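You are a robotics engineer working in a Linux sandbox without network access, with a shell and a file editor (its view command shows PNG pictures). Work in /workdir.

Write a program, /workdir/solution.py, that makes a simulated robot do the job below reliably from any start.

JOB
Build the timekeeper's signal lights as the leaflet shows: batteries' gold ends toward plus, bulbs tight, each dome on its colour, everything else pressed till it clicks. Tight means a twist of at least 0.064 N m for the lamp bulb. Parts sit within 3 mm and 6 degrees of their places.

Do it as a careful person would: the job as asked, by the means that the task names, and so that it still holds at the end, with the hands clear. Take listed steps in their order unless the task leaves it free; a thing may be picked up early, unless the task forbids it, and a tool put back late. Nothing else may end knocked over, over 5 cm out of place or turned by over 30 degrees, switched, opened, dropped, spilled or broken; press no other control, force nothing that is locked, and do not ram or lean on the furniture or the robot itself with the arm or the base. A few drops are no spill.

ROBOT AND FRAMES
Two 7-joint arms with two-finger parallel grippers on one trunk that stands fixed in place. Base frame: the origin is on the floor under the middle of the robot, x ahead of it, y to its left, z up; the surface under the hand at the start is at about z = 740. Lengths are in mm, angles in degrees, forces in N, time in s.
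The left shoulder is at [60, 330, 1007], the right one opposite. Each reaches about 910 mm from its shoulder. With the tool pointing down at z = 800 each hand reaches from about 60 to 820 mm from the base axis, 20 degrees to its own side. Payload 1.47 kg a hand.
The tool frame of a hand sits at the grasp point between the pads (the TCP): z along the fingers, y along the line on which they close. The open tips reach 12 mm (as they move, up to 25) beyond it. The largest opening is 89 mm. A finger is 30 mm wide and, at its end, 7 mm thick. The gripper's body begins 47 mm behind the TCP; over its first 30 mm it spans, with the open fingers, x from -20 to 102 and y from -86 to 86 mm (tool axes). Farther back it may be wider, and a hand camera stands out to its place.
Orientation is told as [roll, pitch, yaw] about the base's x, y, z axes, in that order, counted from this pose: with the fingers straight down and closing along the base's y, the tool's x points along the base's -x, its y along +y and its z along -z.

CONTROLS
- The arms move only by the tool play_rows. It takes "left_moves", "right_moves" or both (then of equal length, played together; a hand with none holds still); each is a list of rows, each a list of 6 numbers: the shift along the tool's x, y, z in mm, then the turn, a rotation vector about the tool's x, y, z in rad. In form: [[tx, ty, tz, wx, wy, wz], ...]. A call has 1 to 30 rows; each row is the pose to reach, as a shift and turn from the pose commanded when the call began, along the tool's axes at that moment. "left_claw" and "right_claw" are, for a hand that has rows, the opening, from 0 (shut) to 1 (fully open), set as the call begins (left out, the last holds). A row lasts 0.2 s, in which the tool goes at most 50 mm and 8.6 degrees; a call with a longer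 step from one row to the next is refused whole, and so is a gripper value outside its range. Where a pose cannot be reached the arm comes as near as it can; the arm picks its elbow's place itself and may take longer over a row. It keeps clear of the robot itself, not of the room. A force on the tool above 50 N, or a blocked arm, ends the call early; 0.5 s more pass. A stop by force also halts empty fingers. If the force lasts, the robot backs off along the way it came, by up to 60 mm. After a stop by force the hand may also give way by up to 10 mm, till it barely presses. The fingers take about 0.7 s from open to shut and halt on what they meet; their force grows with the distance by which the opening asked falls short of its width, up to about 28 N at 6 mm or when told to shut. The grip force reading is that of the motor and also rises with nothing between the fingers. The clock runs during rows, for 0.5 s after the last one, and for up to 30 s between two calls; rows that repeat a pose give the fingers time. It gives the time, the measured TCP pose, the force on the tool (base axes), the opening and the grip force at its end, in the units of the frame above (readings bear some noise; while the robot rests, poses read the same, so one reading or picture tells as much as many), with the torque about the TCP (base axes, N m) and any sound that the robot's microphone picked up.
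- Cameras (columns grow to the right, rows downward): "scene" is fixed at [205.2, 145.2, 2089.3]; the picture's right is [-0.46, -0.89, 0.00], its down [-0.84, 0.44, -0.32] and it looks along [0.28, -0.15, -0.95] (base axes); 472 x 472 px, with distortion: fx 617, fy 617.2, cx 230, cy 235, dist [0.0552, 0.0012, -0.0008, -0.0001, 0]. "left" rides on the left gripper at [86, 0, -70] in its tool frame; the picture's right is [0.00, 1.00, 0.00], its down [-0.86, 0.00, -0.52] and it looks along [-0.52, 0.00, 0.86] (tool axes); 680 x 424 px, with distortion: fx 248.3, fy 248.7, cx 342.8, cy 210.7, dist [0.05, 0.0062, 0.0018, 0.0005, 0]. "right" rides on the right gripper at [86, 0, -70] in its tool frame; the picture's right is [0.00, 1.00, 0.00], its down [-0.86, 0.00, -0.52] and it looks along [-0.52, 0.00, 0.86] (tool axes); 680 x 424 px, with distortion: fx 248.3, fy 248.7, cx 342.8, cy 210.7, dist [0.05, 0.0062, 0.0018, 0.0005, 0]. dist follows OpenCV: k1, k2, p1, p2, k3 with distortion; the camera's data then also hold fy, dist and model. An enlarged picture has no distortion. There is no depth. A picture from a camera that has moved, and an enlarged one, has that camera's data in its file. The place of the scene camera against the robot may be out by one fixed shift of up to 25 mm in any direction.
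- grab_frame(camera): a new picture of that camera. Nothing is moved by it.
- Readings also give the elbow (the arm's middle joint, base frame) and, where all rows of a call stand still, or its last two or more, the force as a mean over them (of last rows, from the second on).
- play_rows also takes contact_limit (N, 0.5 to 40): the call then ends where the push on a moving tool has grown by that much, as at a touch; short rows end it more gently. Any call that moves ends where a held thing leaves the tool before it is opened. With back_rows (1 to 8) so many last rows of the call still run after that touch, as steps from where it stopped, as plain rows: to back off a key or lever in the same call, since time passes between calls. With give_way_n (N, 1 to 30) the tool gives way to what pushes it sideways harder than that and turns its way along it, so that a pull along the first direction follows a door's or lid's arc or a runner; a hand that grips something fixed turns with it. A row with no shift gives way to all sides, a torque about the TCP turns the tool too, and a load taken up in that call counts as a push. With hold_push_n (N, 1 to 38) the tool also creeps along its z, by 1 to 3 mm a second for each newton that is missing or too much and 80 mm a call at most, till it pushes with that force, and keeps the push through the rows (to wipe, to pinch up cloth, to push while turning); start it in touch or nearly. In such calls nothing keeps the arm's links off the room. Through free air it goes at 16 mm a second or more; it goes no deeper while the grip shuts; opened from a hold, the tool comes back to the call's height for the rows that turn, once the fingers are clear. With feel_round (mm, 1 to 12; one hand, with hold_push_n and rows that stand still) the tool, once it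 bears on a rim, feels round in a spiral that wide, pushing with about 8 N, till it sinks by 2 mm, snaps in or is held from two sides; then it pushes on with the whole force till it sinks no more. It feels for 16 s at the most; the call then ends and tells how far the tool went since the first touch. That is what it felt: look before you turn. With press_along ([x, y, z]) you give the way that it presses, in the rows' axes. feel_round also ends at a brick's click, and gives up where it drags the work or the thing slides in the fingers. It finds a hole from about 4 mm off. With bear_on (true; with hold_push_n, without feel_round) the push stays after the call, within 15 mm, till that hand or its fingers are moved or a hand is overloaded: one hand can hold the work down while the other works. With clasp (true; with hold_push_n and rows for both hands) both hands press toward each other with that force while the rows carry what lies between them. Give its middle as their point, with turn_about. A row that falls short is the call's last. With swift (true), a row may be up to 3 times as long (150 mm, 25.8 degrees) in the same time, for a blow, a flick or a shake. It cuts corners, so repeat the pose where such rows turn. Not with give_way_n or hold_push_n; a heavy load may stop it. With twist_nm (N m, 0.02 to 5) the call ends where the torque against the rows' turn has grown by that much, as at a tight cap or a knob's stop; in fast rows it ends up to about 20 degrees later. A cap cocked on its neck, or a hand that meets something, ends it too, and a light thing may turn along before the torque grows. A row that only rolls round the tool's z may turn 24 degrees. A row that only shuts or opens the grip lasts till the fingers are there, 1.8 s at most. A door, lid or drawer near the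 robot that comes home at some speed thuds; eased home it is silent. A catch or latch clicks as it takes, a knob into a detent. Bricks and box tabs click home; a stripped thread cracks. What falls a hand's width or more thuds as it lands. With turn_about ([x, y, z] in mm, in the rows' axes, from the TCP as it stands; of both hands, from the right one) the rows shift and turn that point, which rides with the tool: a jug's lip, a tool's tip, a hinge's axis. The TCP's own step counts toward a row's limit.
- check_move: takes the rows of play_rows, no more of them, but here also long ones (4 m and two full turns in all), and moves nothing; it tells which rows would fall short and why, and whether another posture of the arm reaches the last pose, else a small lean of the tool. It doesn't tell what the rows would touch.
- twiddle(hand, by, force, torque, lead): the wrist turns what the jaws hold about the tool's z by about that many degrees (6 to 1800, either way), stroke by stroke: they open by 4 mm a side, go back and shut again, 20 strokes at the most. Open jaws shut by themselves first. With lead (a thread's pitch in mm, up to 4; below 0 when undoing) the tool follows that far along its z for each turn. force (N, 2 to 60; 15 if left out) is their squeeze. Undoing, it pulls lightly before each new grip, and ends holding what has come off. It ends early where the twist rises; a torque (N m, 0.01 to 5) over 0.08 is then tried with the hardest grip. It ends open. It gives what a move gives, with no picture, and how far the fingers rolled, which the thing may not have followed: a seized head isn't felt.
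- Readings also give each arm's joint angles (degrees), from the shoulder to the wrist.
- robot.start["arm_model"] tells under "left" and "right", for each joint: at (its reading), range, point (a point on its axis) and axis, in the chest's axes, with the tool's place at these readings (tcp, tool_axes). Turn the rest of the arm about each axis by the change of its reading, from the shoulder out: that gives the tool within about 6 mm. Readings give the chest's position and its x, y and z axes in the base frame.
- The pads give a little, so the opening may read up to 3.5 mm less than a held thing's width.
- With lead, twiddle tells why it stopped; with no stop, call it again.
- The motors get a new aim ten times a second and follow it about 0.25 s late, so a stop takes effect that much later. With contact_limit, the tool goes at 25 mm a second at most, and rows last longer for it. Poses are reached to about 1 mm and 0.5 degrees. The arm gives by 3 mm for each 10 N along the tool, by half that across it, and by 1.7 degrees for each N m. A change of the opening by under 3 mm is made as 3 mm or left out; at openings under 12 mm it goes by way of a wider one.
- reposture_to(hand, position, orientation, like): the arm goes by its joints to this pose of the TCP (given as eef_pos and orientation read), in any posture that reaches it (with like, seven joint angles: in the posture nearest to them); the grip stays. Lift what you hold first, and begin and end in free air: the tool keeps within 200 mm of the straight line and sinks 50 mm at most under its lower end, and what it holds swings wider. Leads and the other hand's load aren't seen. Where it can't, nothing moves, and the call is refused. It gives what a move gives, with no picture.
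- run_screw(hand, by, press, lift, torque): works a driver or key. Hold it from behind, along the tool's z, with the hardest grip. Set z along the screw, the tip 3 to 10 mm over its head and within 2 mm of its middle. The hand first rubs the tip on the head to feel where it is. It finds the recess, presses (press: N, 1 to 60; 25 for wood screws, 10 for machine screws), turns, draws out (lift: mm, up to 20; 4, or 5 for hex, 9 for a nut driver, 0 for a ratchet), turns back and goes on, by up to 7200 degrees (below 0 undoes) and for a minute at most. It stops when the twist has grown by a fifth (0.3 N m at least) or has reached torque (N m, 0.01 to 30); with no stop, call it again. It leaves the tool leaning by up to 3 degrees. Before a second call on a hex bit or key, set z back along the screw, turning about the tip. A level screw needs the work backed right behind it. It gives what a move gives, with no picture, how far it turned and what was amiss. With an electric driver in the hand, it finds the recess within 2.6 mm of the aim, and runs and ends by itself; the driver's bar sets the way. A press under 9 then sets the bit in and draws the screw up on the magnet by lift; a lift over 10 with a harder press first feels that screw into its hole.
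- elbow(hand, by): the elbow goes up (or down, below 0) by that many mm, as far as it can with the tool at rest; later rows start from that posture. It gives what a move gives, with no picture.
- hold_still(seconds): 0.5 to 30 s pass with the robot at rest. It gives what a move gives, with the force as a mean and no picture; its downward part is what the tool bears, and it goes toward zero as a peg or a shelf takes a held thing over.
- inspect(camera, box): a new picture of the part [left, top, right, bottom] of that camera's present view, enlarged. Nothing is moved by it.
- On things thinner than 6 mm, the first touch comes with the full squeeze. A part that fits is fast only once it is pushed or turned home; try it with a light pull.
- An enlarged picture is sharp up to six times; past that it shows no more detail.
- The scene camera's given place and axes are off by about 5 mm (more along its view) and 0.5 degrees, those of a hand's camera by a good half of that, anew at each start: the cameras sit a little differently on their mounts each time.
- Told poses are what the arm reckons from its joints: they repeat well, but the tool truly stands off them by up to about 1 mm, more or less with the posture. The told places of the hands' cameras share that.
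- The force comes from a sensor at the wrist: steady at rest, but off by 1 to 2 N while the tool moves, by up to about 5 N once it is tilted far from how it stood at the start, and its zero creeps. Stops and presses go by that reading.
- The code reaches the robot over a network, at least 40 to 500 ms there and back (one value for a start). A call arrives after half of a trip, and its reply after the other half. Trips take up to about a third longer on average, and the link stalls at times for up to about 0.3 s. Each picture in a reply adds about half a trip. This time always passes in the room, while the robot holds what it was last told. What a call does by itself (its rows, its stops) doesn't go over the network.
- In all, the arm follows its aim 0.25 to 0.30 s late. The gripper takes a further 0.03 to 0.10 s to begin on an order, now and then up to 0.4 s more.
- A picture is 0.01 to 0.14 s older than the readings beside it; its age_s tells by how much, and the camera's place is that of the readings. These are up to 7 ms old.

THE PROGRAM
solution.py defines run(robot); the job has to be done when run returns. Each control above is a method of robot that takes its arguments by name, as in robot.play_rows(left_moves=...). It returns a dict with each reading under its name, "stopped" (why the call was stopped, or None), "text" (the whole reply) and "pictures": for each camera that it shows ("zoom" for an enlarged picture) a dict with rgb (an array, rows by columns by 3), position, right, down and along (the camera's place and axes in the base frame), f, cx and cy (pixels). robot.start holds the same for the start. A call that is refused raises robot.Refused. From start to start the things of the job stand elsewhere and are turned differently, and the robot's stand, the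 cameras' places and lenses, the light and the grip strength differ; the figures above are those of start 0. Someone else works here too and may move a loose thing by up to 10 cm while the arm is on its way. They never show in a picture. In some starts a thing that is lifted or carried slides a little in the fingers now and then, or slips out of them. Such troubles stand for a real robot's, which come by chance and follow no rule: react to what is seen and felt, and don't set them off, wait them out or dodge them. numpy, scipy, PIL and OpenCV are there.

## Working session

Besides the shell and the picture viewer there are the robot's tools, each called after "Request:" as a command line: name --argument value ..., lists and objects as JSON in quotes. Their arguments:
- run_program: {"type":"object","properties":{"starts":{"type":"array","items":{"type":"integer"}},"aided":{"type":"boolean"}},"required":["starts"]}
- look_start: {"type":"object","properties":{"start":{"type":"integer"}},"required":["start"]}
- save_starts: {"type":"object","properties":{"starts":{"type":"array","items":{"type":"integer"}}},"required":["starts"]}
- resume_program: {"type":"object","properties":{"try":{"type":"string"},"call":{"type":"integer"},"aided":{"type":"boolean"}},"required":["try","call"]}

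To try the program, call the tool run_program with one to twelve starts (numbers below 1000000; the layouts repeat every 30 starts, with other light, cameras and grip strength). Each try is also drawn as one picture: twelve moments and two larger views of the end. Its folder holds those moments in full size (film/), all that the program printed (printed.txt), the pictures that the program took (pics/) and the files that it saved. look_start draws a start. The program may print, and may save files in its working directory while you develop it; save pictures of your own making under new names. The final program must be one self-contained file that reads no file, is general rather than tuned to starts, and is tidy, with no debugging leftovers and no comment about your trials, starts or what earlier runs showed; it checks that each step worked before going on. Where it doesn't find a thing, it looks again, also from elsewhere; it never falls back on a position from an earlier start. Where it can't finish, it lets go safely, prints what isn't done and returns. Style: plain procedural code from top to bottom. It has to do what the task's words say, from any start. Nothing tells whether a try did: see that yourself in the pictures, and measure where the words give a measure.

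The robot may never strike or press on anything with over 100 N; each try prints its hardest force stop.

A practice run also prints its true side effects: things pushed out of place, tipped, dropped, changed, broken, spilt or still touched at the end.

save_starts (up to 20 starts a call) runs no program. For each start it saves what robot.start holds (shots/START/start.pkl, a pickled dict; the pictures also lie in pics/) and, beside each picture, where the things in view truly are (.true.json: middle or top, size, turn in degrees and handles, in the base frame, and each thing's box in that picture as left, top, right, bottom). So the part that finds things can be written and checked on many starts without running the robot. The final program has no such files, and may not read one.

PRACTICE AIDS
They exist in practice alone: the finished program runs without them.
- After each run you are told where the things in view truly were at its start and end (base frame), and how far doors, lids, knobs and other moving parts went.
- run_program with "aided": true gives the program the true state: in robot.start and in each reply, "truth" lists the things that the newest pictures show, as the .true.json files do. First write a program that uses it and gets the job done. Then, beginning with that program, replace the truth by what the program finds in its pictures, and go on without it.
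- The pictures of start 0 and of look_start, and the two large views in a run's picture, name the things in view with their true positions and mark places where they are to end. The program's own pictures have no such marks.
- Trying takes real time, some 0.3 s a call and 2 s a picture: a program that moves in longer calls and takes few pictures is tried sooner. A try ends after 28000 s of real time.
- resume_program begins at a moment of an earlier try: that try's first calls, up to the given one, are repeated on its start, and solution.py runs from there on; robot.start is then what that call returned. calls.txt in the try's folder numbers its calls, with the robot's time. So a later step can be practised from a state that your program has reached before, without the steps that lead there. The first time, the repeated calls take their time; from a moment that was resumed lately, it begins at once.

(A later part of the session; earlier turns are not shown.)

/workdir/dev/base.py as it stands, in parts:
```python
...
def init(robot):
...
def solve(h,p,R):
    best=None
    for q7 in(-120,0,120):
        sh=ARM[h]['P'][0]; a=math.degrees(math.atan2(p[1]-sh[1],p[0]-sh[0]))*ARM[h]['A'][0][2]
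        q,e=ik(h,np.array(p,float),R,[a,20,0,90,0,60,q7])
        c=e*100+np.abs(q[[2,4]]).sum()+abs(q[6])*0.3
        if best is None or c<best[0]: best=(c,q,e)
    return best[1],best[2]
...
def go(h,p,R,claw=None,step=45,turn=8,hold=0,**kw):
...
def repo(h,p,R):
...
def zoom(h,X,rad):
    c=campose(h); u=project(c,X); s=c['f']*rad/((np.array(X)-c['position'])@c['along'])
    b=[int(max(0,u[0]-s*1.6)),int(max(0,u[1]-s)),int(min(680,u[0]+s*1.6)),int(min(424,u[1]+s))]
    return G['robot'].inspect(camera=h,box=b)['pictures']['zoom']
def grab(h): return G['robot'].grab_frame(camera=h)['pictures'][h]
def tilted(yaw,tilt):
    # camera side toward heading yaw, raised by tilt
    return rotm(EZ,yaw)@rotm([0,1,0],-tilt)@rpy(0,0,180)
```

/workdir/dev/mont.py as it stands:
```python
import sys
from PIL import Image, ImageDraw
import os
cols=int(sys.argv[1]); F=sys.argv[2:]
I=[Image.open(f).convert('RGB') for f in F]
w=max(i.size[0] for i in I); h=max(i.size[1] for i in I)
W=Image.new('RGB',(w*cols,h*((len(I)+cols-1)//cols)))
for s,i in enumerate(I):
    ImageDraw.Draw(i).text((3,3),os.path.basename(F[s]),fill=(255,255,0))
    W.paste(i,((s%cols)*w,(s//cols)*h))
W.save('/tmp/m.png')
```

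View /tmp/m.png

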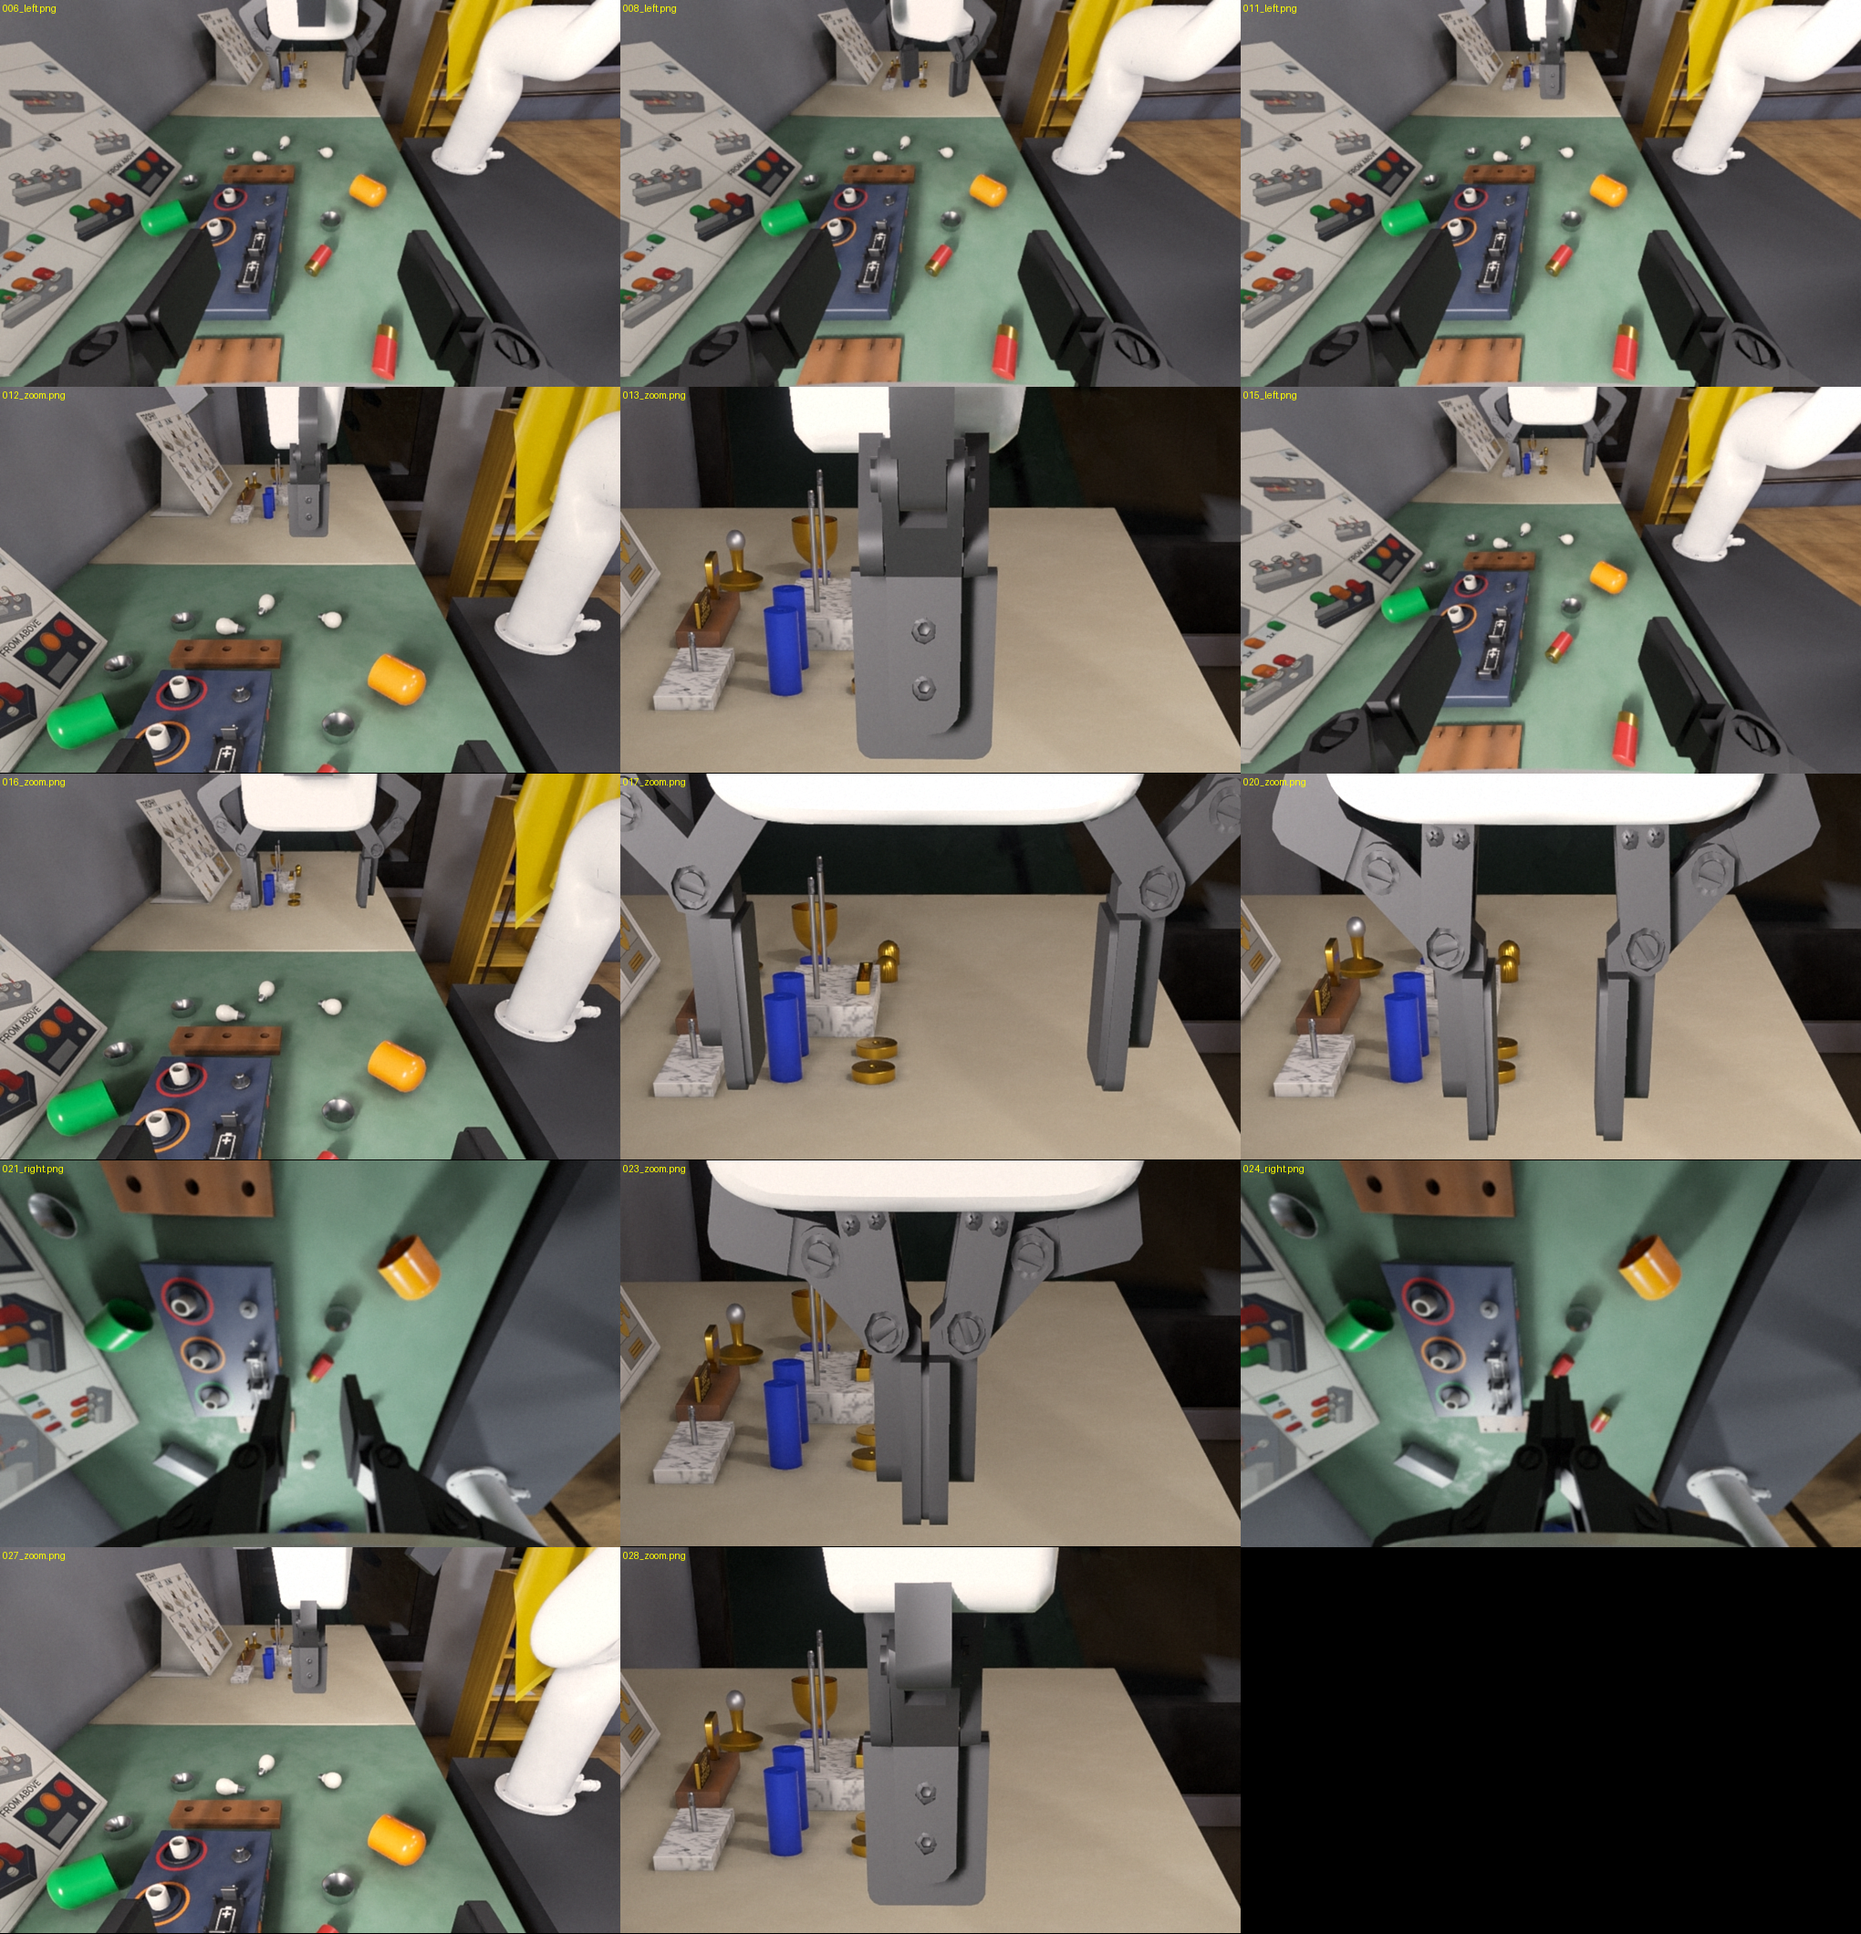

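```bash
cd /workdir; cat >> dev/base.py <<'E'
def view(h,X,yaw,tilt,dist,up=10):
    R=tilted(yaw,tilt); a=math.radians(31.1-up)
    d=R@[-math.sin(a),0,math.cos(a)]
    p=np.array(X,float)-d*dist-R@[86,0,-70]
    return p,R
def visit(h,p,R):
    c=CMD[h]
    go(h,[c[0][0],c[0][1],max(c[0][2],930)],c[1])
    repo(h,[p[0],p[1],max(930,p[2])],R)
    go(h,p,R,hold=1)
E
cat dev/base.py > solution.py; cat >> solution.py <<'E'
def run(robot):
    init(robot)
    repo('right',[450,-200,860],tilted(0,0))
    repo('left',[450,150,1000],tilted(-90,85))
    grab('left'); zoom('left',[450,-200,1000],170)
    go('right',[450,-200,860],tilted(90,0),hold=1)
    zoom('left',[450,-200,1000],170)
    go('right',[450,-200,860],tilted(-90,0),hold=1)
    zoom('left',[450,-200,1000],170)
    go('right',[450,-200,1000],tilted(-90,0))
    repo('right',[350,-450,1000],tilted(0,0))
    for X,rad in [([583,-53,775],100)]:
        for yaw,tilt in [(-45,20),(-120,10),(60,10),(160,-10)]:
            visit('left',*view('left',[545,-15,775],yaw,tilt,190))
            grab('left'); zoom('left',[545,-15,780],50); zoom('left',[545,-133,780],25); zoom('left',[615,-53,780],40); zoom('left',[615,27,780],40)
    visit('left',*view('left',[585,344,767],18,20,200)); zoom('left',[585,344,767],50)
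    visit('left',*view('left',[461,251,750],0,0,190)); zoom('left',[461,251,750],25)
    visit('left',*view('left',[358,111,753],-21,15,190)); zoom('left',[358,111,753],35)
    visit('left',*view('left',[731,246,756],0,15,220)); zoom('left',[731,246,756],70)
    visit('left',*view('left',[415,-102,748],0,0,190)); zoom('left',[415,-102,748],30)
    visit('left',[400,400,1000],tilted(0,0))
    visit('right',*view('right',[590,-332,752],0,20,190)); zoom('right',[590,-332,752],35);  zoom('right',[583,-257,760],90)
    visit('right',*view('right',[539,-407,752],-18,20,190)); zoom('right',[539,-407,752],35)
E
```

```text
(no output)
```

Request:
run_program --starts '[0]' --aided true

```text
start 0: the program ran to its end; ended at 88 s after 74 calls; force stops 0; side effects: none; picture: runs/006_start0/film.png
truly, at the start (base frame, mm): signal case middle [583.0, -53.0, 769.0], turned -91.0 degrees; lamp reflector middle [682.0, -356.0, 748.0], turned 145.0 degrees; lamp reflector middle [415.0, -102.0, 748.0], turned 172.0 degrees; lamp reflector middle [744.0, -224.0, 748.0], turned 76.0 degrees; thick battery middle [440.0, -11.0, 753.0], turned 57.0 degrees; thick battery middle [358.0, 111.0, 753.0], turned -111.0 degrees; battery cover middle [731.0, 246.0, 756.0], turned -51.0 degrees; lamp bulb middle [418.0, -362.0, 752.0], turned -90.0 degrees; lamp bulb middle [539.0, -407.0, 752.0], turned 72.0 degrees; lamp bulb middle [590.0, -332.0, 752.0], turned -179.0 degrees; green dome middle [730.0, -93.0, 767.0], turned -145.0 degrees; amber dome middle [327.0, -171.0, 767.0], turned -44.0 degrees; red dome middle [585.0, 344.0, 767.0], turned 18.0 degrees; button cap middle [461.0, 251.0, 750.0], turned 151.0 degrees; battery rest middle [548.0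, 128.0, 745.0], turned -90.0 degrees; bulb holder middle [583.0, -257.0, 750.0], turned -90.0 degrees
truly, at the end (base frame, mm): signal case middle [583.0, -53.0, 769.0], turned -91.0 degrees; lamp reflector middle [682.0, -356.0, 748.0], turned 145.0 degrees; lamp reflector middle [415.0, -102.0, 748.0], turned 172.0 degrees; lamp reflector middle [744.0, -224.0, 748.0], turned 76.0 degrees; thick battery middle [440.0, -11.0, 753.0], turned 57.0 degrees; thick battery middle [358.0, 111.0, 753.0], turned -111.0 degrees; battery cover middle [731.0, 246.0, 756.0], turned -51.0 degrees; lamp bulb middle [418.0, -362.0, 752.0], turned -90.0 degrees; lamp bulb middle [539.0, -407.0, 752.0], turned 72.0 degrees; lamp bulb middle [590.0, -332.0, 752.0], turned -179.0 degrees; green dome middle [730.0, -93.0, 767.0], turned -145.0 degrees; amber dome middle [327.0, -171.0, 767.0], turned -44.0 degrees; red dome middle [585.0, 344.0, 767.0], turned 18.0 degrees; button cap middle [461.0, 251.0, 750.0], turned 151.0 degrees; bulb holder middle [583.0, -257.0, 750.0], turned -90.0 degrees; battery rest middle [548.0, 128.0, 745.0], turned -90.0 degrees
0.2, 0.2] [0.02, -0.01, 0.0] op 88.7 0.0 q [  9.  26.  -1. 100.  -3.  38.  10.] None [] t 68.2 1.7
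go [689.4 246.  930. ] left -> [689.2, 245.9, 930.3] [-0.2, 15.1, 179.9] F [-0.3, -0.5, -0.3] [0.07, -0.05, 0.01] op 88.7 0.1 q [ 9. 23. -0. 97. -3. 45. 10.] None [] t 69.4 0.8
ik [ 45.  17.   8. 102.  -2.  61.  54.] 0.0
repo [ 397.4 -102.   930. ] left -> [398.5, -101.5, 930.4] [0.0, -0.1, -179.9] F [-0.4, -0.7, 0.1] [0.1, -0.08, 0.0] op 88.7 0.1 q [ 44.  17.   9. 102.  -3.  62.  54.] None [] t 71.9 1.8
go [ 397.4 -102.   855.3] left -> [397.2, -101.8, 855.2] [0.0, -0.1, -179.9] F [-0.5, -0.5, 0.2] [0.07, -0.07, -0.01] op 88.7 0.0 q [ 44.  22.   9. 107.  -4.  51.  55.] None [] t 73.9 1.6
go [ 397.4 -102.   930. ] left -> [397.2, -101.4, 929.0] [0.0, -0.2, -179.9] F [-0.3, -0.1, -0.4] [0.03, -0.04, -0.01] op 88.7 0.1 q [ 44.  17.   9. 102.  -3.  61.  54.] None [] t 75.1 0.8
ik [ -8. -25.  -3. 136.  -1.  69. -10.] 0.0
repo [ 400  400 1000] left -> [399.5, 400.7, 1000.1] [-0.1, 0.1, -179.8] F [-0.3, -0.6, 0.4] [0.1, -0.05, 0.0] op 88.7 0.1 q [ -8. -25.  -4. 136.  -2.  69. -10.] None [] t 77.2 1.5
go [ 400.  400. 1000.] left -> [400.4, 399.9, 1000.0] [-0.3, 0.0, -179.9] F [-0.5, -0.7, 0.4] [0.11, -0.08, 0.01] op 88.7 0.1 q [ -8. -25.  -3. 136.  -2.  69. -10.] None [] t 78.2 0.9
go [ 350. -450. 1000.] right -> [350.1, -450.0, 1000.0] [0.0, 0.2, 179.8] F [-0.3, 0.0, -0.4] [-0.01, -0.04, 0.0] op 88.7 0.1 q [-16. -32.  -6. 141.  -3.  71. -19.] None [] t 79.0 0.6
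ik [ -0.  -8.  -0. 139.   0.  29.  -0.] 0.0
repo [ 536.8 -332.   930. ] right -> [536.4, -332.7, 929.6] [0.0, 19.9, 179.9] F [0.1, 0.3, -0.2] [-0.05, 0.04, 0.0] op 88.7 0.1 q [ -1.  -8.   1. 139.   0.  29.  -0.] None [] t 81.5 1.5
go [ 536.8 -332.   846.8] right -> [537.2, -331.9, 846.6] [0.0, 19.9, 179.9] F [-0.1, -0.1, -0.1] [0.01, 0.0, 0.03] op 88.7 0.0 q [ -1.   3.   1. 143.  -0.  13.   0.] None [] t 83.5 0.9
go [ 536.8 -332.   930. ] right -> [537.0, -331.9, 929.8] [0.0, 19.9, 179.9] F [-0.3, 0.0, -0.5] [-0.02, -0.03, 0.02] op 88.7 0.0 q [ -1.  -8.   1. 139.   0.  29.  -0.] None [] t 84.8 0.5
ik [ -9. -16.   2. 147.  -6.  30.  16.] 0.0
repo [ 488.4 -390.6  930. ] right -> [487.9, -390.9, 930.3] [-0.1, 19.9, 162.1] F [0.0, 0.0, 0.1] [0.0, 0.03, 0.02] op 88.7 0.1 q [ -8. -16.   1. 147.  -7.  30.  16.] None [] t 86.1 0.6
go [ 488.4 -390.6  846.8] right -> [488.6, -390.0, 846.9] [-0.1, 19.9, 162.2] F [-0.2, 0.2, 0.0] [-0.04, -0.01, 0.01] op 88.7 0.0 q [-11.  -4.   2. 152. -13.  13.  22.] None [] t 87.4 0.6
```

```bash
cd /workdir; F=($(ls runs/006_start0/pics/*.png | grep -v 000_)); python3 dev/mont.py 2 ${F[@]:0:4}; cp /tmp/m.png /tmp/m1.png;  python3 dev/mont.py 3 ${F[@]:5:4} ${F[@]:10:4} ${F[@]:15:1} ${F[@]:20:3}; cp /tmp/m.png /tmp/m2.png; python3 dev/mont.py 3 ${F[@]:24:8}
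```

```text
(no output)
```

View /tmp/m1.png

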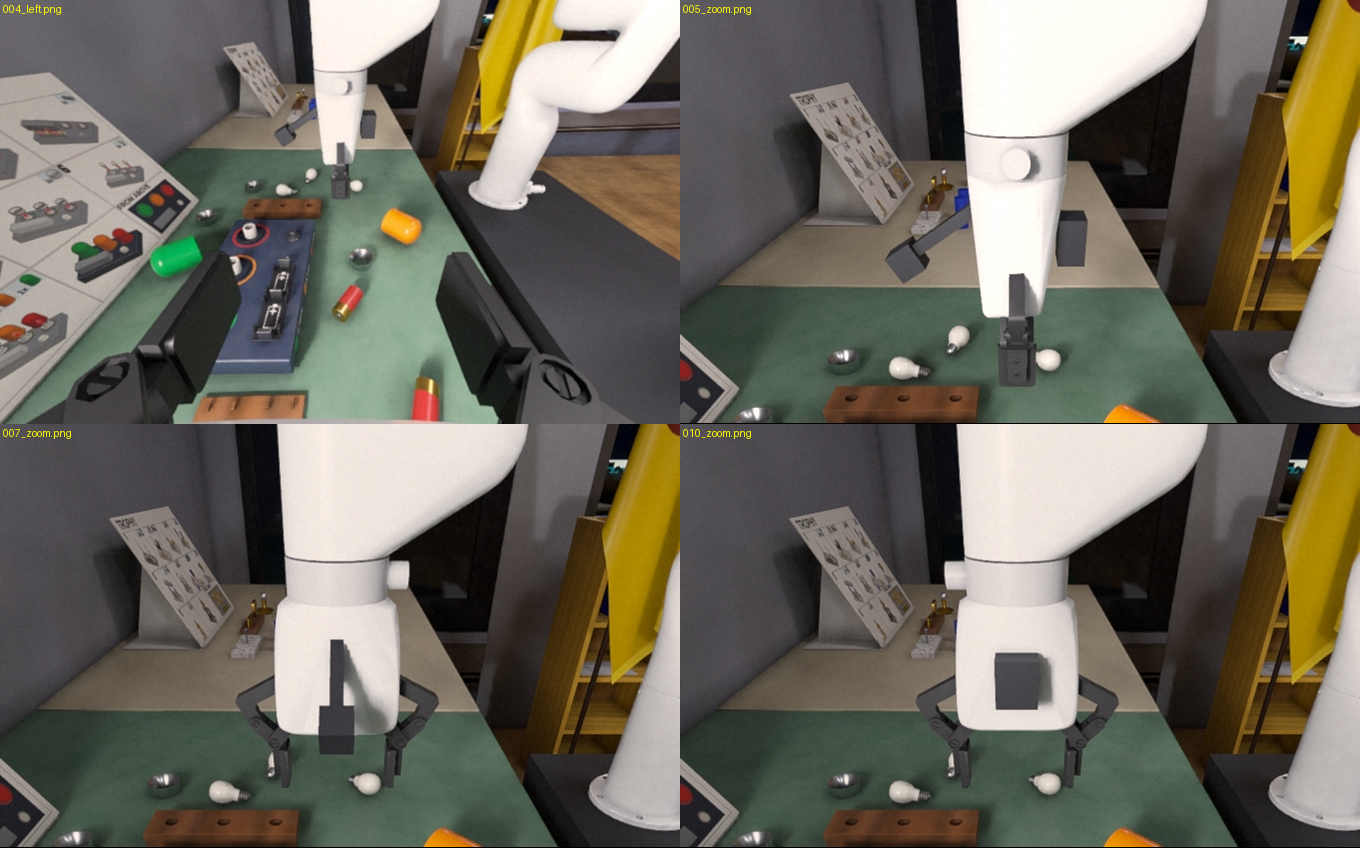

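View /tmp/m2.png

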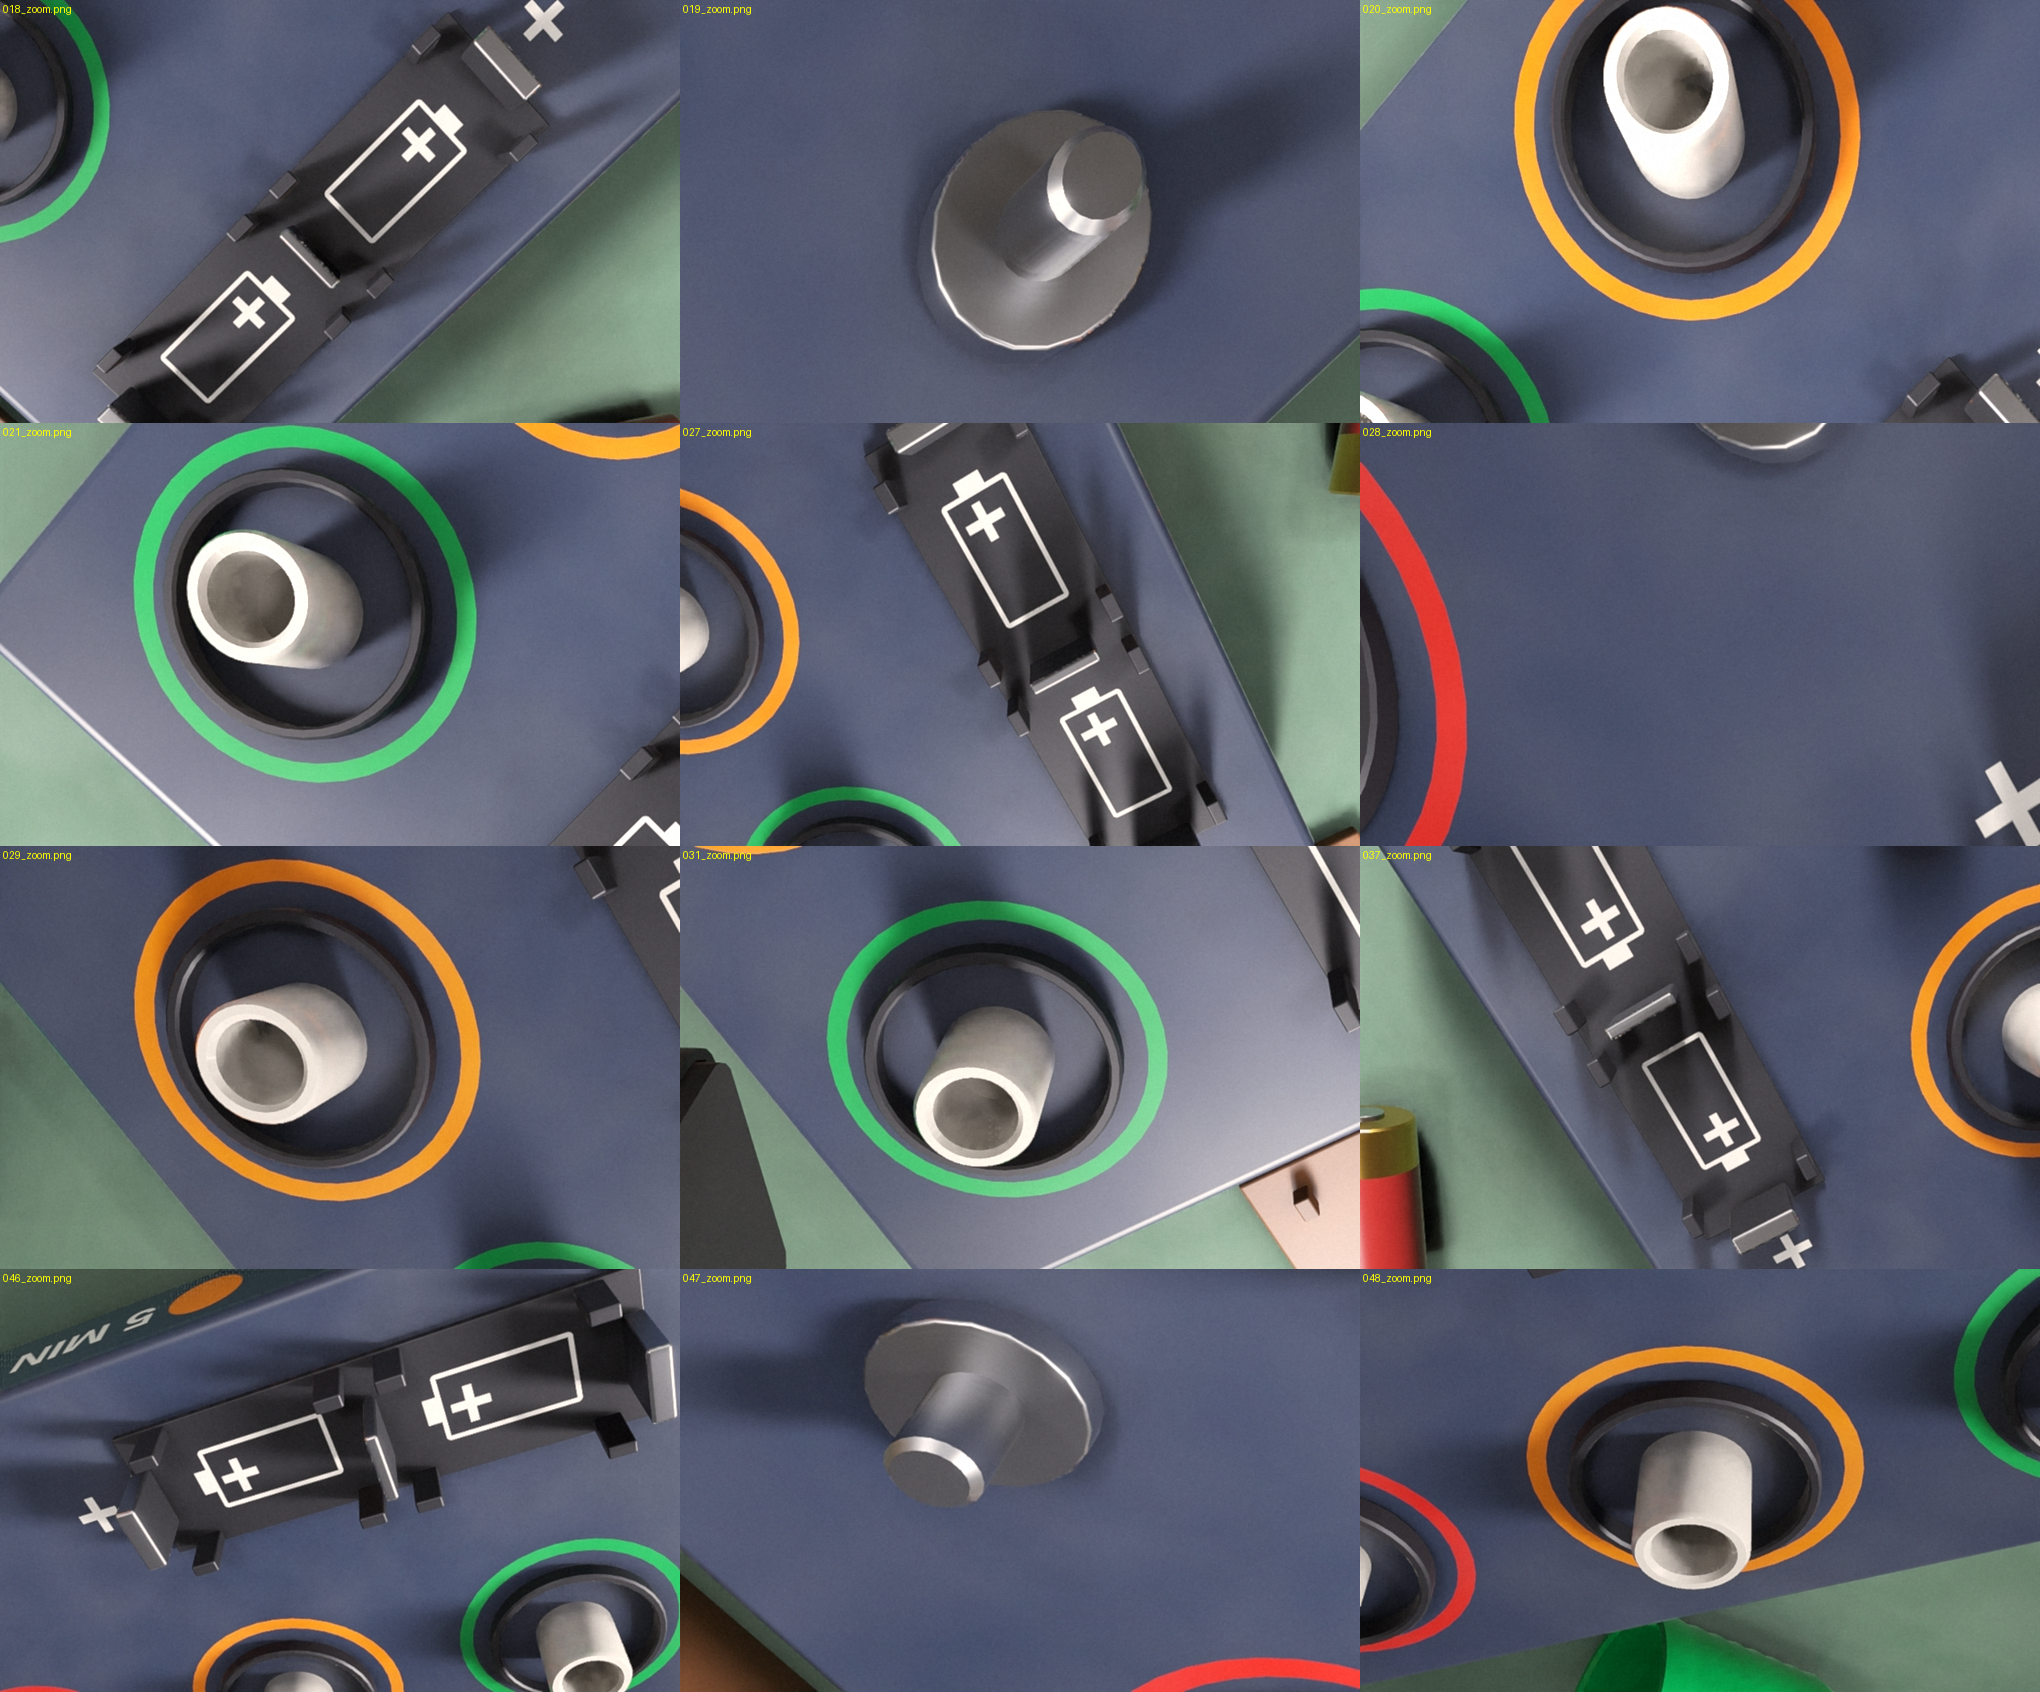

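View /tmp/m.png

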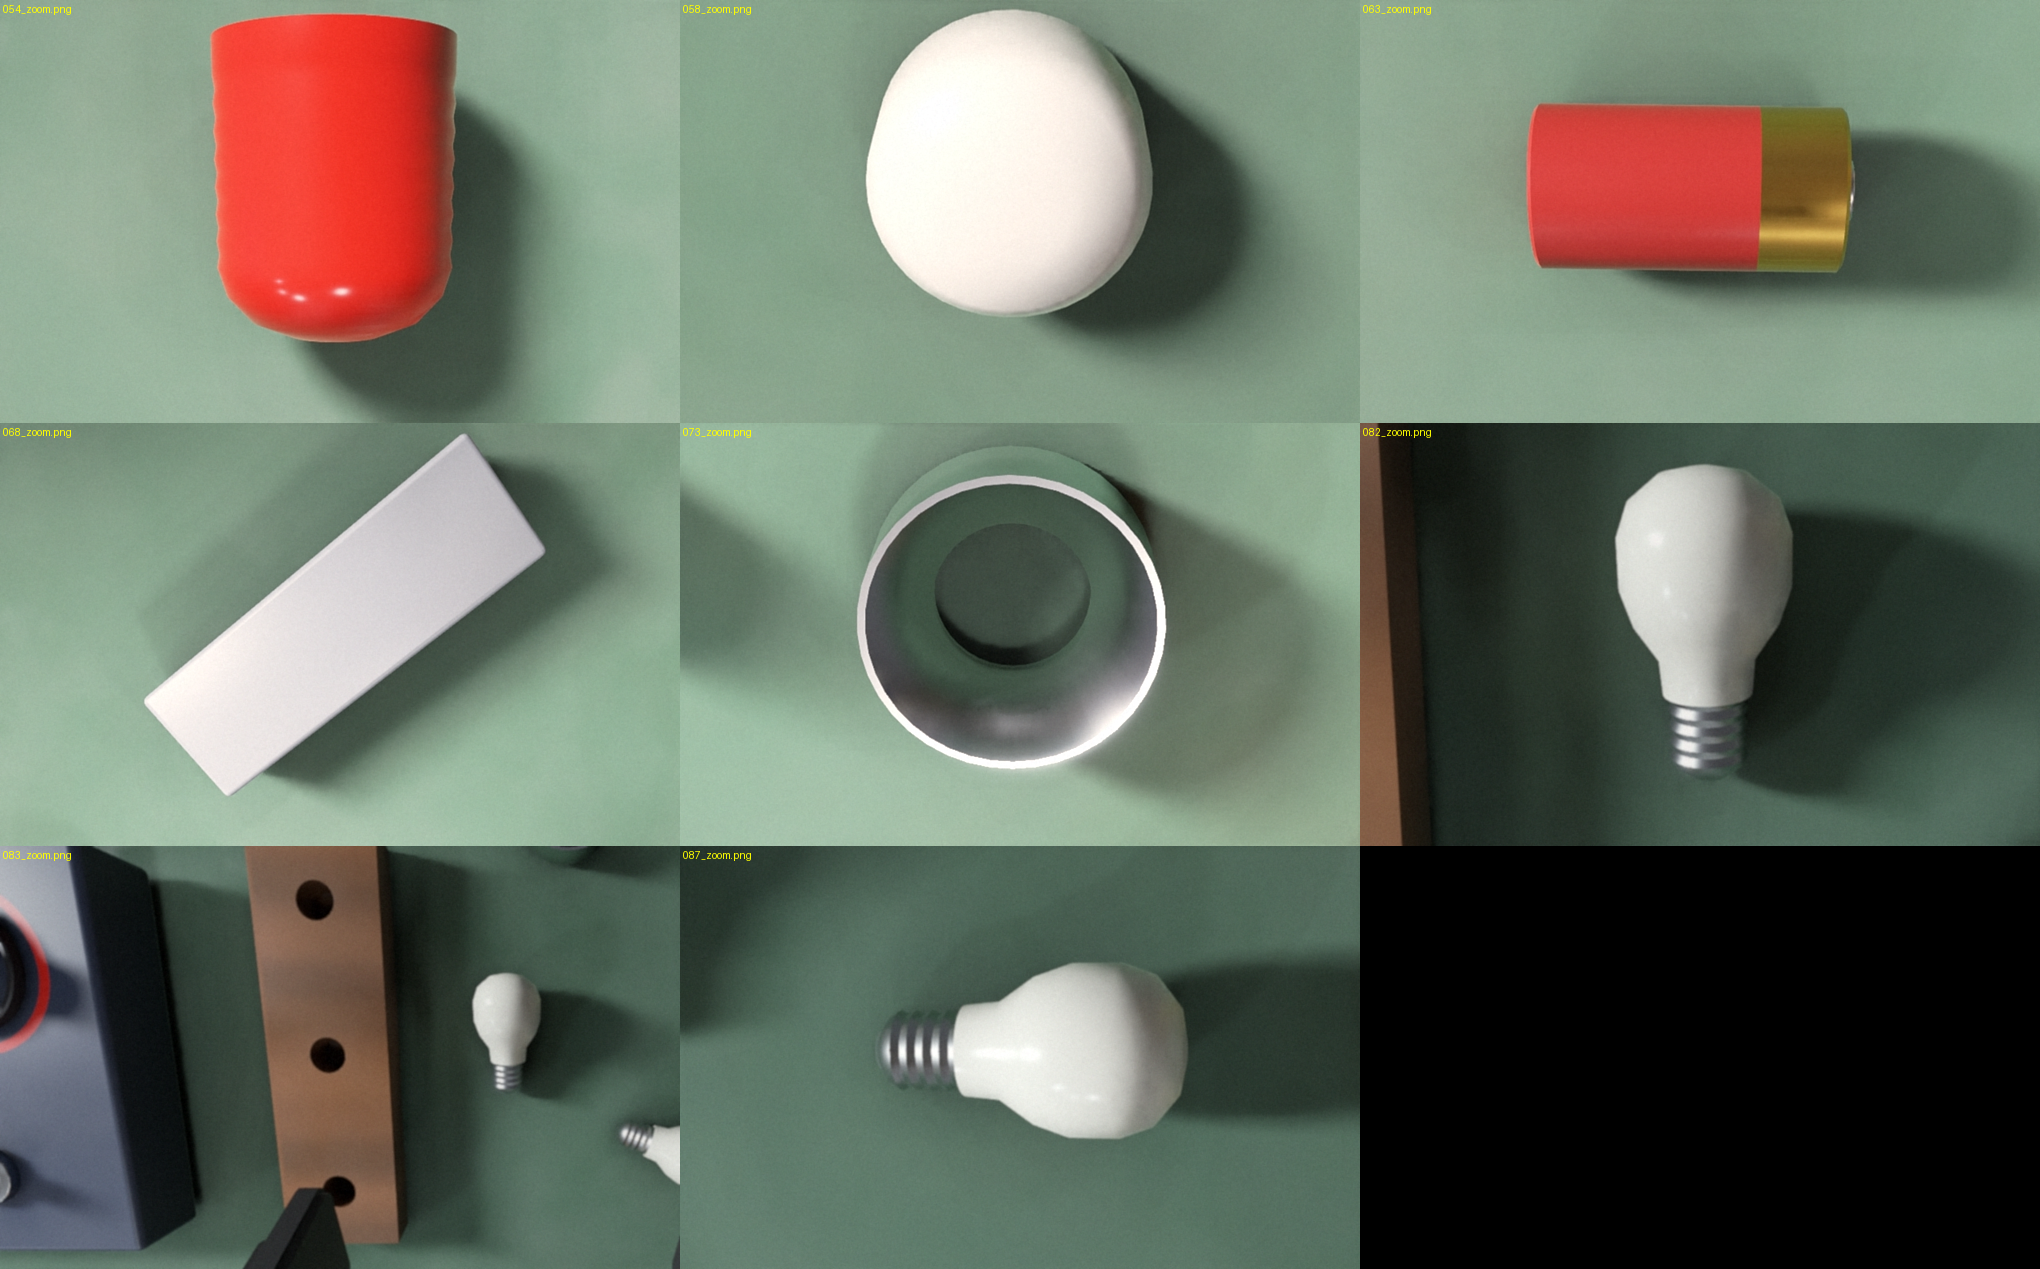

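```bash
cd /workdir; cat > dev/off.py <<'E'
import json, glob, os, math
import numpy as np, cv2
from PIL import Image
from scipy.spatial.transform import Rotation as Rot
np.set_printoptions(precision=2,suppress=True,linewidth=170)
def load(f):
    c=json.load(open(f[:-4]+'.json'))
    for k in('position','right','down','along','dist'):
        if k in c: c[k]=np.array(c[k],float)
    c['rgb']=np.array(Image.open(f).convert('RGB')); c['name']=f
    return c
def axes(c): return np.stack([c['right'],c['down'],c['along']],1)
def fixed(c,m):
    R=axes(c); c=dict(c)
    c['position']=c['position']+R@m[:3]
    R=R@Rot.from_rotvec(np.radians(m[3:6])).as_matrix()
    c['right'],c['down'],c['along']=R.T
    return c
def project(c,X):
    d=np.array(X,float)-c['position']
    x=d@c['right']/(d@c['along']); y=d@c['down']/(d@c['along'])
    if 'dist' in c:
        k1,k2,p1,p2,k3=c['dist']; r2=x*x+y*y; g=1+k1*r2+k2*r2*r2
        x,y=x*g+2*p1*x*y+p2*(r2+2*x*x),y*g+p1*(r2+2*y*y)+2*p2*x*y
    return np.stack([c['f']*x+c['cx'],c.get('fy',c['f'])*y+c['cy']],-1)
def ray(c,u):
    u=np.array(u,float).reshape(-1,1,2)
    K=np.array([[c['f'],0,c['cx']],[0,c.get('fy',c['f']),c['cy']],[0,0,1]])
    x=cv2.undistortPoints(u,K,np.array(c.get('dist',np.zeros(5)),float)).reshape(-1,2)
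    d=np.c_[x,np.ones(len(x))]@axes(c).T
    return d/np.linalg.norm(d,axis=1)[:,None]
def onplane(c,u,z):
    d=ray(c,u); return c['position']+d*((z-c['position'][2])/d[:,2])[:,None]
def tri(obs):
    A=np.zeros((3,3)); b=np.zeros(3)
    for c,u in obs:
        d=ray(c,u)[0]; M=np.eye(3)-np.outer(d,d); A+=M; b+=M@c['position']
    return np.linalg.solve(A,b)
E
cat > dev/geo1.py <<'E'
import sys; sys.path.insert(0,'dev')
from off import *
from scipy.optimize import least_squares
F=sorted(glob.glob('runs/006_start0/pics/*_zoom.png'))
F=[f for f in F if 18<=int(os.path.basename(f)[:3])<=49]
C=[load(f) for f in F]
names=['mx','my','mz','rx','ry','rz','x','y','yaw','ztop','ringy','pitch','Ro','Ri','zs','So']
p=np.array([0,0,0,0,0,0,583,-53,-91,774,32,80,33,29.5,798,11.5])
a=np.linspace(0,2*np.pi,48,endpoint=False)
def model(p):
    Rz=Rot.from_euler('z',p[8],degrees=True).as_matrix(); P=[];N=[];K=[]
    n=np.c_[np.cos(a),np.sin(a),0*a]
    for i in(-1,0,1):
        for r,z,k in((p[12],p[9],0),(p[13],p[9],1),(p[15],p[14],2)):
            P.append((n*r+[i*p[11],p[10],0])@Rz.T+[p[6],p[7],z]); N.append(n@Rz.T); K+= [k]*len(a)
    return np.vstack(P),np.vstack(N),np.array(K)
for it,rng in enumerate([3,2,1.5,1,0.6,0.6]):
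    P,N,K=model(p); obs=[]
    for c0 in C:
        c=fixed(c0,p[:6]); im=c['rgb'].astype(np.float32)
        sat=im.max(2)-im.min(2); br=im.min(2)
        s=np.linspace(-rng,rng,41)
        U=project(c,P[:,None]+N[:,None]*s[None,:,None]).astype(np.float32)
        ok=((U>2)&(U<[677,420])).all((1,2))
        v=np.where((K==2)[:,None],cv2.remap(cv2.GaussianBlur(br,(0,0),1),U[...,0],U[...,1],1),cv2.remap(cv2.GaussianBlur(sat,(0,0),1),U[...,0],U[...,1],1))
        g=-(v[:,2:]-v[:,:-2])*np.where(K==1,-1,1)[:,None]
        j=g.argmax(1); ok&=(v.max(1)-v.min(1)>50)&(j>0)&(j<38)
        u=U[np.arange(len(U)),j+1]
        T=np.cross([0,0,1],N); t=project(c,P+T*.1)-project(c,P); t/=np.linalg.norm(t,axis=1)[:,None]
        obs.append((c0,ok,u,np.c_[t[:,1],-t[:,0]],np.linalg.norm(P.mean(0)-c['position'])/c['f']))
    def res(p):
        P,_,_=model(p)
        return np.concatenate([(((project(fixed(c,p[:6]),P)-u)*n).sum(1)*sc)[ok] for c,ok,u,n,sc in obs]+[p[:3]*0.02,p[3:6]*.1])
    r=least_squares(res,p,loss='cauchy',f_scale=0.2); p=r.x
    print(dict(zip(names,np.round(p,2).tolist())),len(r.fun),np.median(abs(r.fun)))
np.save('/tmp/p.npy',p)
E
python3 dev/geo1.py
```

```text
{'mx': 7.17, 'my': 12.96, 'mz': -40.83, 'rx': 0.47, 'ry': -1.24, 'rz': 0.33, 'x': 488.85, 'y': -61.75, 'yaw': -91.45, 'ztop': 775.57, 'ringy': 146.46, 'pitch': 103.49, 'Ro': 39.31, 'Ri': 34.98, 'zs': 800.71, 'So': 11.99} 889 0.2855609218972115
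{'mx': 3.9, 'my': 19.13, 'mz': -80.16, 'rx': -0.07, 'ry': -0.31, 'rz': -0.02, 'x': 662.64, 'y': -72.78, 'yaw': -90.77, 'ztop': 778.31, 'ringy': -11.66, 'pitch': 120.71, 'Ro': 46.22, 'Ri': 41.12, 'zs': 807.51, 'So': 14.55} 1452 0.06949345177890602
{'mx': 3.75, 'my': 19.19, 'mz': -80.77, 'rx': -0.08, 'ry': -0.27, 'rz': -0.06, 'x': 713.7, 'y': -73.44, 'yaw': -90.72, 'ztop': 778.37, 'ringy': -62.47, 'pitch': 120.97, 'Ro': 46.33, 'Ri': 41.22, 'zs': 807.64, 'So': 14.6} 1499 0.08119617793923299
{'mx': 3.79, 'my': 19.3, 'mz': -81.34, 'rx': -0.08, 'ry': -0.28, 'rz': -0.05, 'x': 923.79, 'y': -76.29, 'yaw': -90.73, 'ztop': 778.34, 'ringy': -272.34, 'pitch': 121.22, 'Ro': 46.44, 'Ri': 41.31, 'zs': 807.67, 'So': 14.62} 1496 0.08599752355267626
{'mx': 3.78, 'my': 19.6, 'mz': -82.92, 'rx': -0.08, 'ry': -0.26, 'rz': -0.07, 'x': 1093.0, 'y': -78.56, 'yaw': -90.71, 'ztop': 778.33, 'ringy': -440.9, 'pitch': 121.94, 'Ro': 46.71, 'Ri': 41.55, 'zs': 807.86, 'So': 14.7} 1459 0.08316049194078975
{'mx': 3.79, 'my': 18.85, 'mz': -78.95, 'rx': -0.08, 'ry': -0.28, 'rz': -0.06, 'x': 1387.38, 'y': -81.59, 'yaw': -90.72, 'ztop': 778.33, 'ringy': -736.91, 'pitch': 120.14, 'Ro': 46.02, 'Ri': 40.94, 'zs': 807.41, 'So': 14.48} 1458 0.08015677711728876
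```

```bash
cd /workdir; python3 - <<'E'
import re
s=open('dev/geo1.py').read()
s=s.replace("C=[load(f) for f in F]","F+=sorted(glob.glob('runs/006_start0/pics/*_left.png'))+['runs/005_start0/pics/006_left.png','runs/005_start0/pics/012_zoom.png']\nC=[load(f) for f in F]")
s=s.replace("[p[:3]*0.02,p[3:6]*.1]","[p[:3]*0.02,p[3:6]*.1,[(p[10]-35)]]").replace("774,32,80,33,29.5,798,11.5","776,35,80,32,28.5,798,10").replace("[3,2,1.5,1,0.6,0.6]","[5,4,3,2,2,1.5,1.5]").replace("loss='cauchy',f_scale=0.2","loss='soft_l1',f_scale=0.1")
s=s.replace("p=np.array([0,0,0,","p=np.array([0.,0,0,")
s=s.replace("r=least_squares(res,p,","W=1.0 if it<3 else 0.01\n    r=least_squares(lambda p:np.r_[res(p),p[:3]*W],p,")
open('dev/geo1.py','w').write(s)
E
python3 dev/geo1.py
```

```text
{'mx': 3.12, 'my': 2.89, 'mz': 6.96, 'rx': 0.27, 'ry': -0.4, 'rz': -0.31, 'x': 581.85, 'y': -53.37, 'yaw': -90.62, 'ztop': 776.18, 'ringy': 35.0, 'pitch': 81.38, 'Ro': 31.08, 'Ri': 27.59, 'zs': 795.48, 'So': 9.95} 2846 0.4088316091418192
{'mx': 2.43, 'my': 2.56, 'mz': 7.1, 'rx': 0.03, 'ry': -0.19, 'rz': -0.26, 'x': 581.49, 'y': -53.37, 'yaw': -90.53, 'ztop': 777.35, 'ringy': 35.0, 'pitch': 81.37, 'Ro': 31.17, 'Ri': 27.65, 'zs': 796.24, 'So': 10.45} 3361 0.24055679681427986
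{'mx': 2.21, 'my': 2.8, 'mz': 5.65, 'rx': 0.0, 'ry': -0.1, 'rz': -0.37, 'x': 582.03, 'y': -53.55, 'yaw': -90.36, 'ztop': 777.63, 'ringy': 35.0, 'pitch': 81.92, 'Ro': 31.37, 'Ri': 27.83, 'zs': 796.75, 'So': 10.46} 3294 0.22339441132858143
{'mx': 2.11, 'my': 2.9, 'mz': 4.86, 'rx': -0.01, 'ry': -0.06, 'rz': -0.43, 'x': 582.38, 'y': -53.69, 'yaw': -90.3, 'ztop': 777.6, 'ringy': 35.0, 'pitch': 82.28, 'Ro': 31.5, 'Ri': 27.98, 'zs': 797.15, 'So': 10.34} 3121 0.19531093496172844
{'mx': 2.11, 'my': 2.98, 'mz': 4.44, 'rx': -0.01, 'ry': -0.05, 'rz': -0.48, 'x': 582.62, 'y': -53.77, 'yaw': -90.25, 'ztop': 777.54, 'ringy': 35.0, 'pitch': 82.51, 'Ro': 31.59, 'Ri': 28.05, 'zs': 797.11, 'So': 10.38} 3152 0.2009488202273572
{'mx': 2.14, 'my': 2.93, 'mz': 4.47, 'rx': -0.02, 'ry': -0.06, 'rz': -0.48, 'x': 582.54, 'y': -53.75, 'yaw': -90.25, 'ztop': 777.65, 'ringy': 35.0, 'pitch': 82.46, 'Ro': 31.56, 'Ri': 28.04, 'zs': 797.32, 'So': 10.28} 2972 0.18362613455931015
{'mx': 2.13, 'my': 2.76, 'mz': 4.84, 'rx': -0.05, 'ry': -0.06, 'rz': -0.48, 'x': 582.37, 'y': -53.67, 'yaw': -90.25, 'ztop': 777.7, 'ringy': 35.0, 'pitch': 82.28, 'Ro': 31.5, 'Ri': 27.98, 'zs': 797.35, 'So': 10.21} 2962 0.17984862213816105
```

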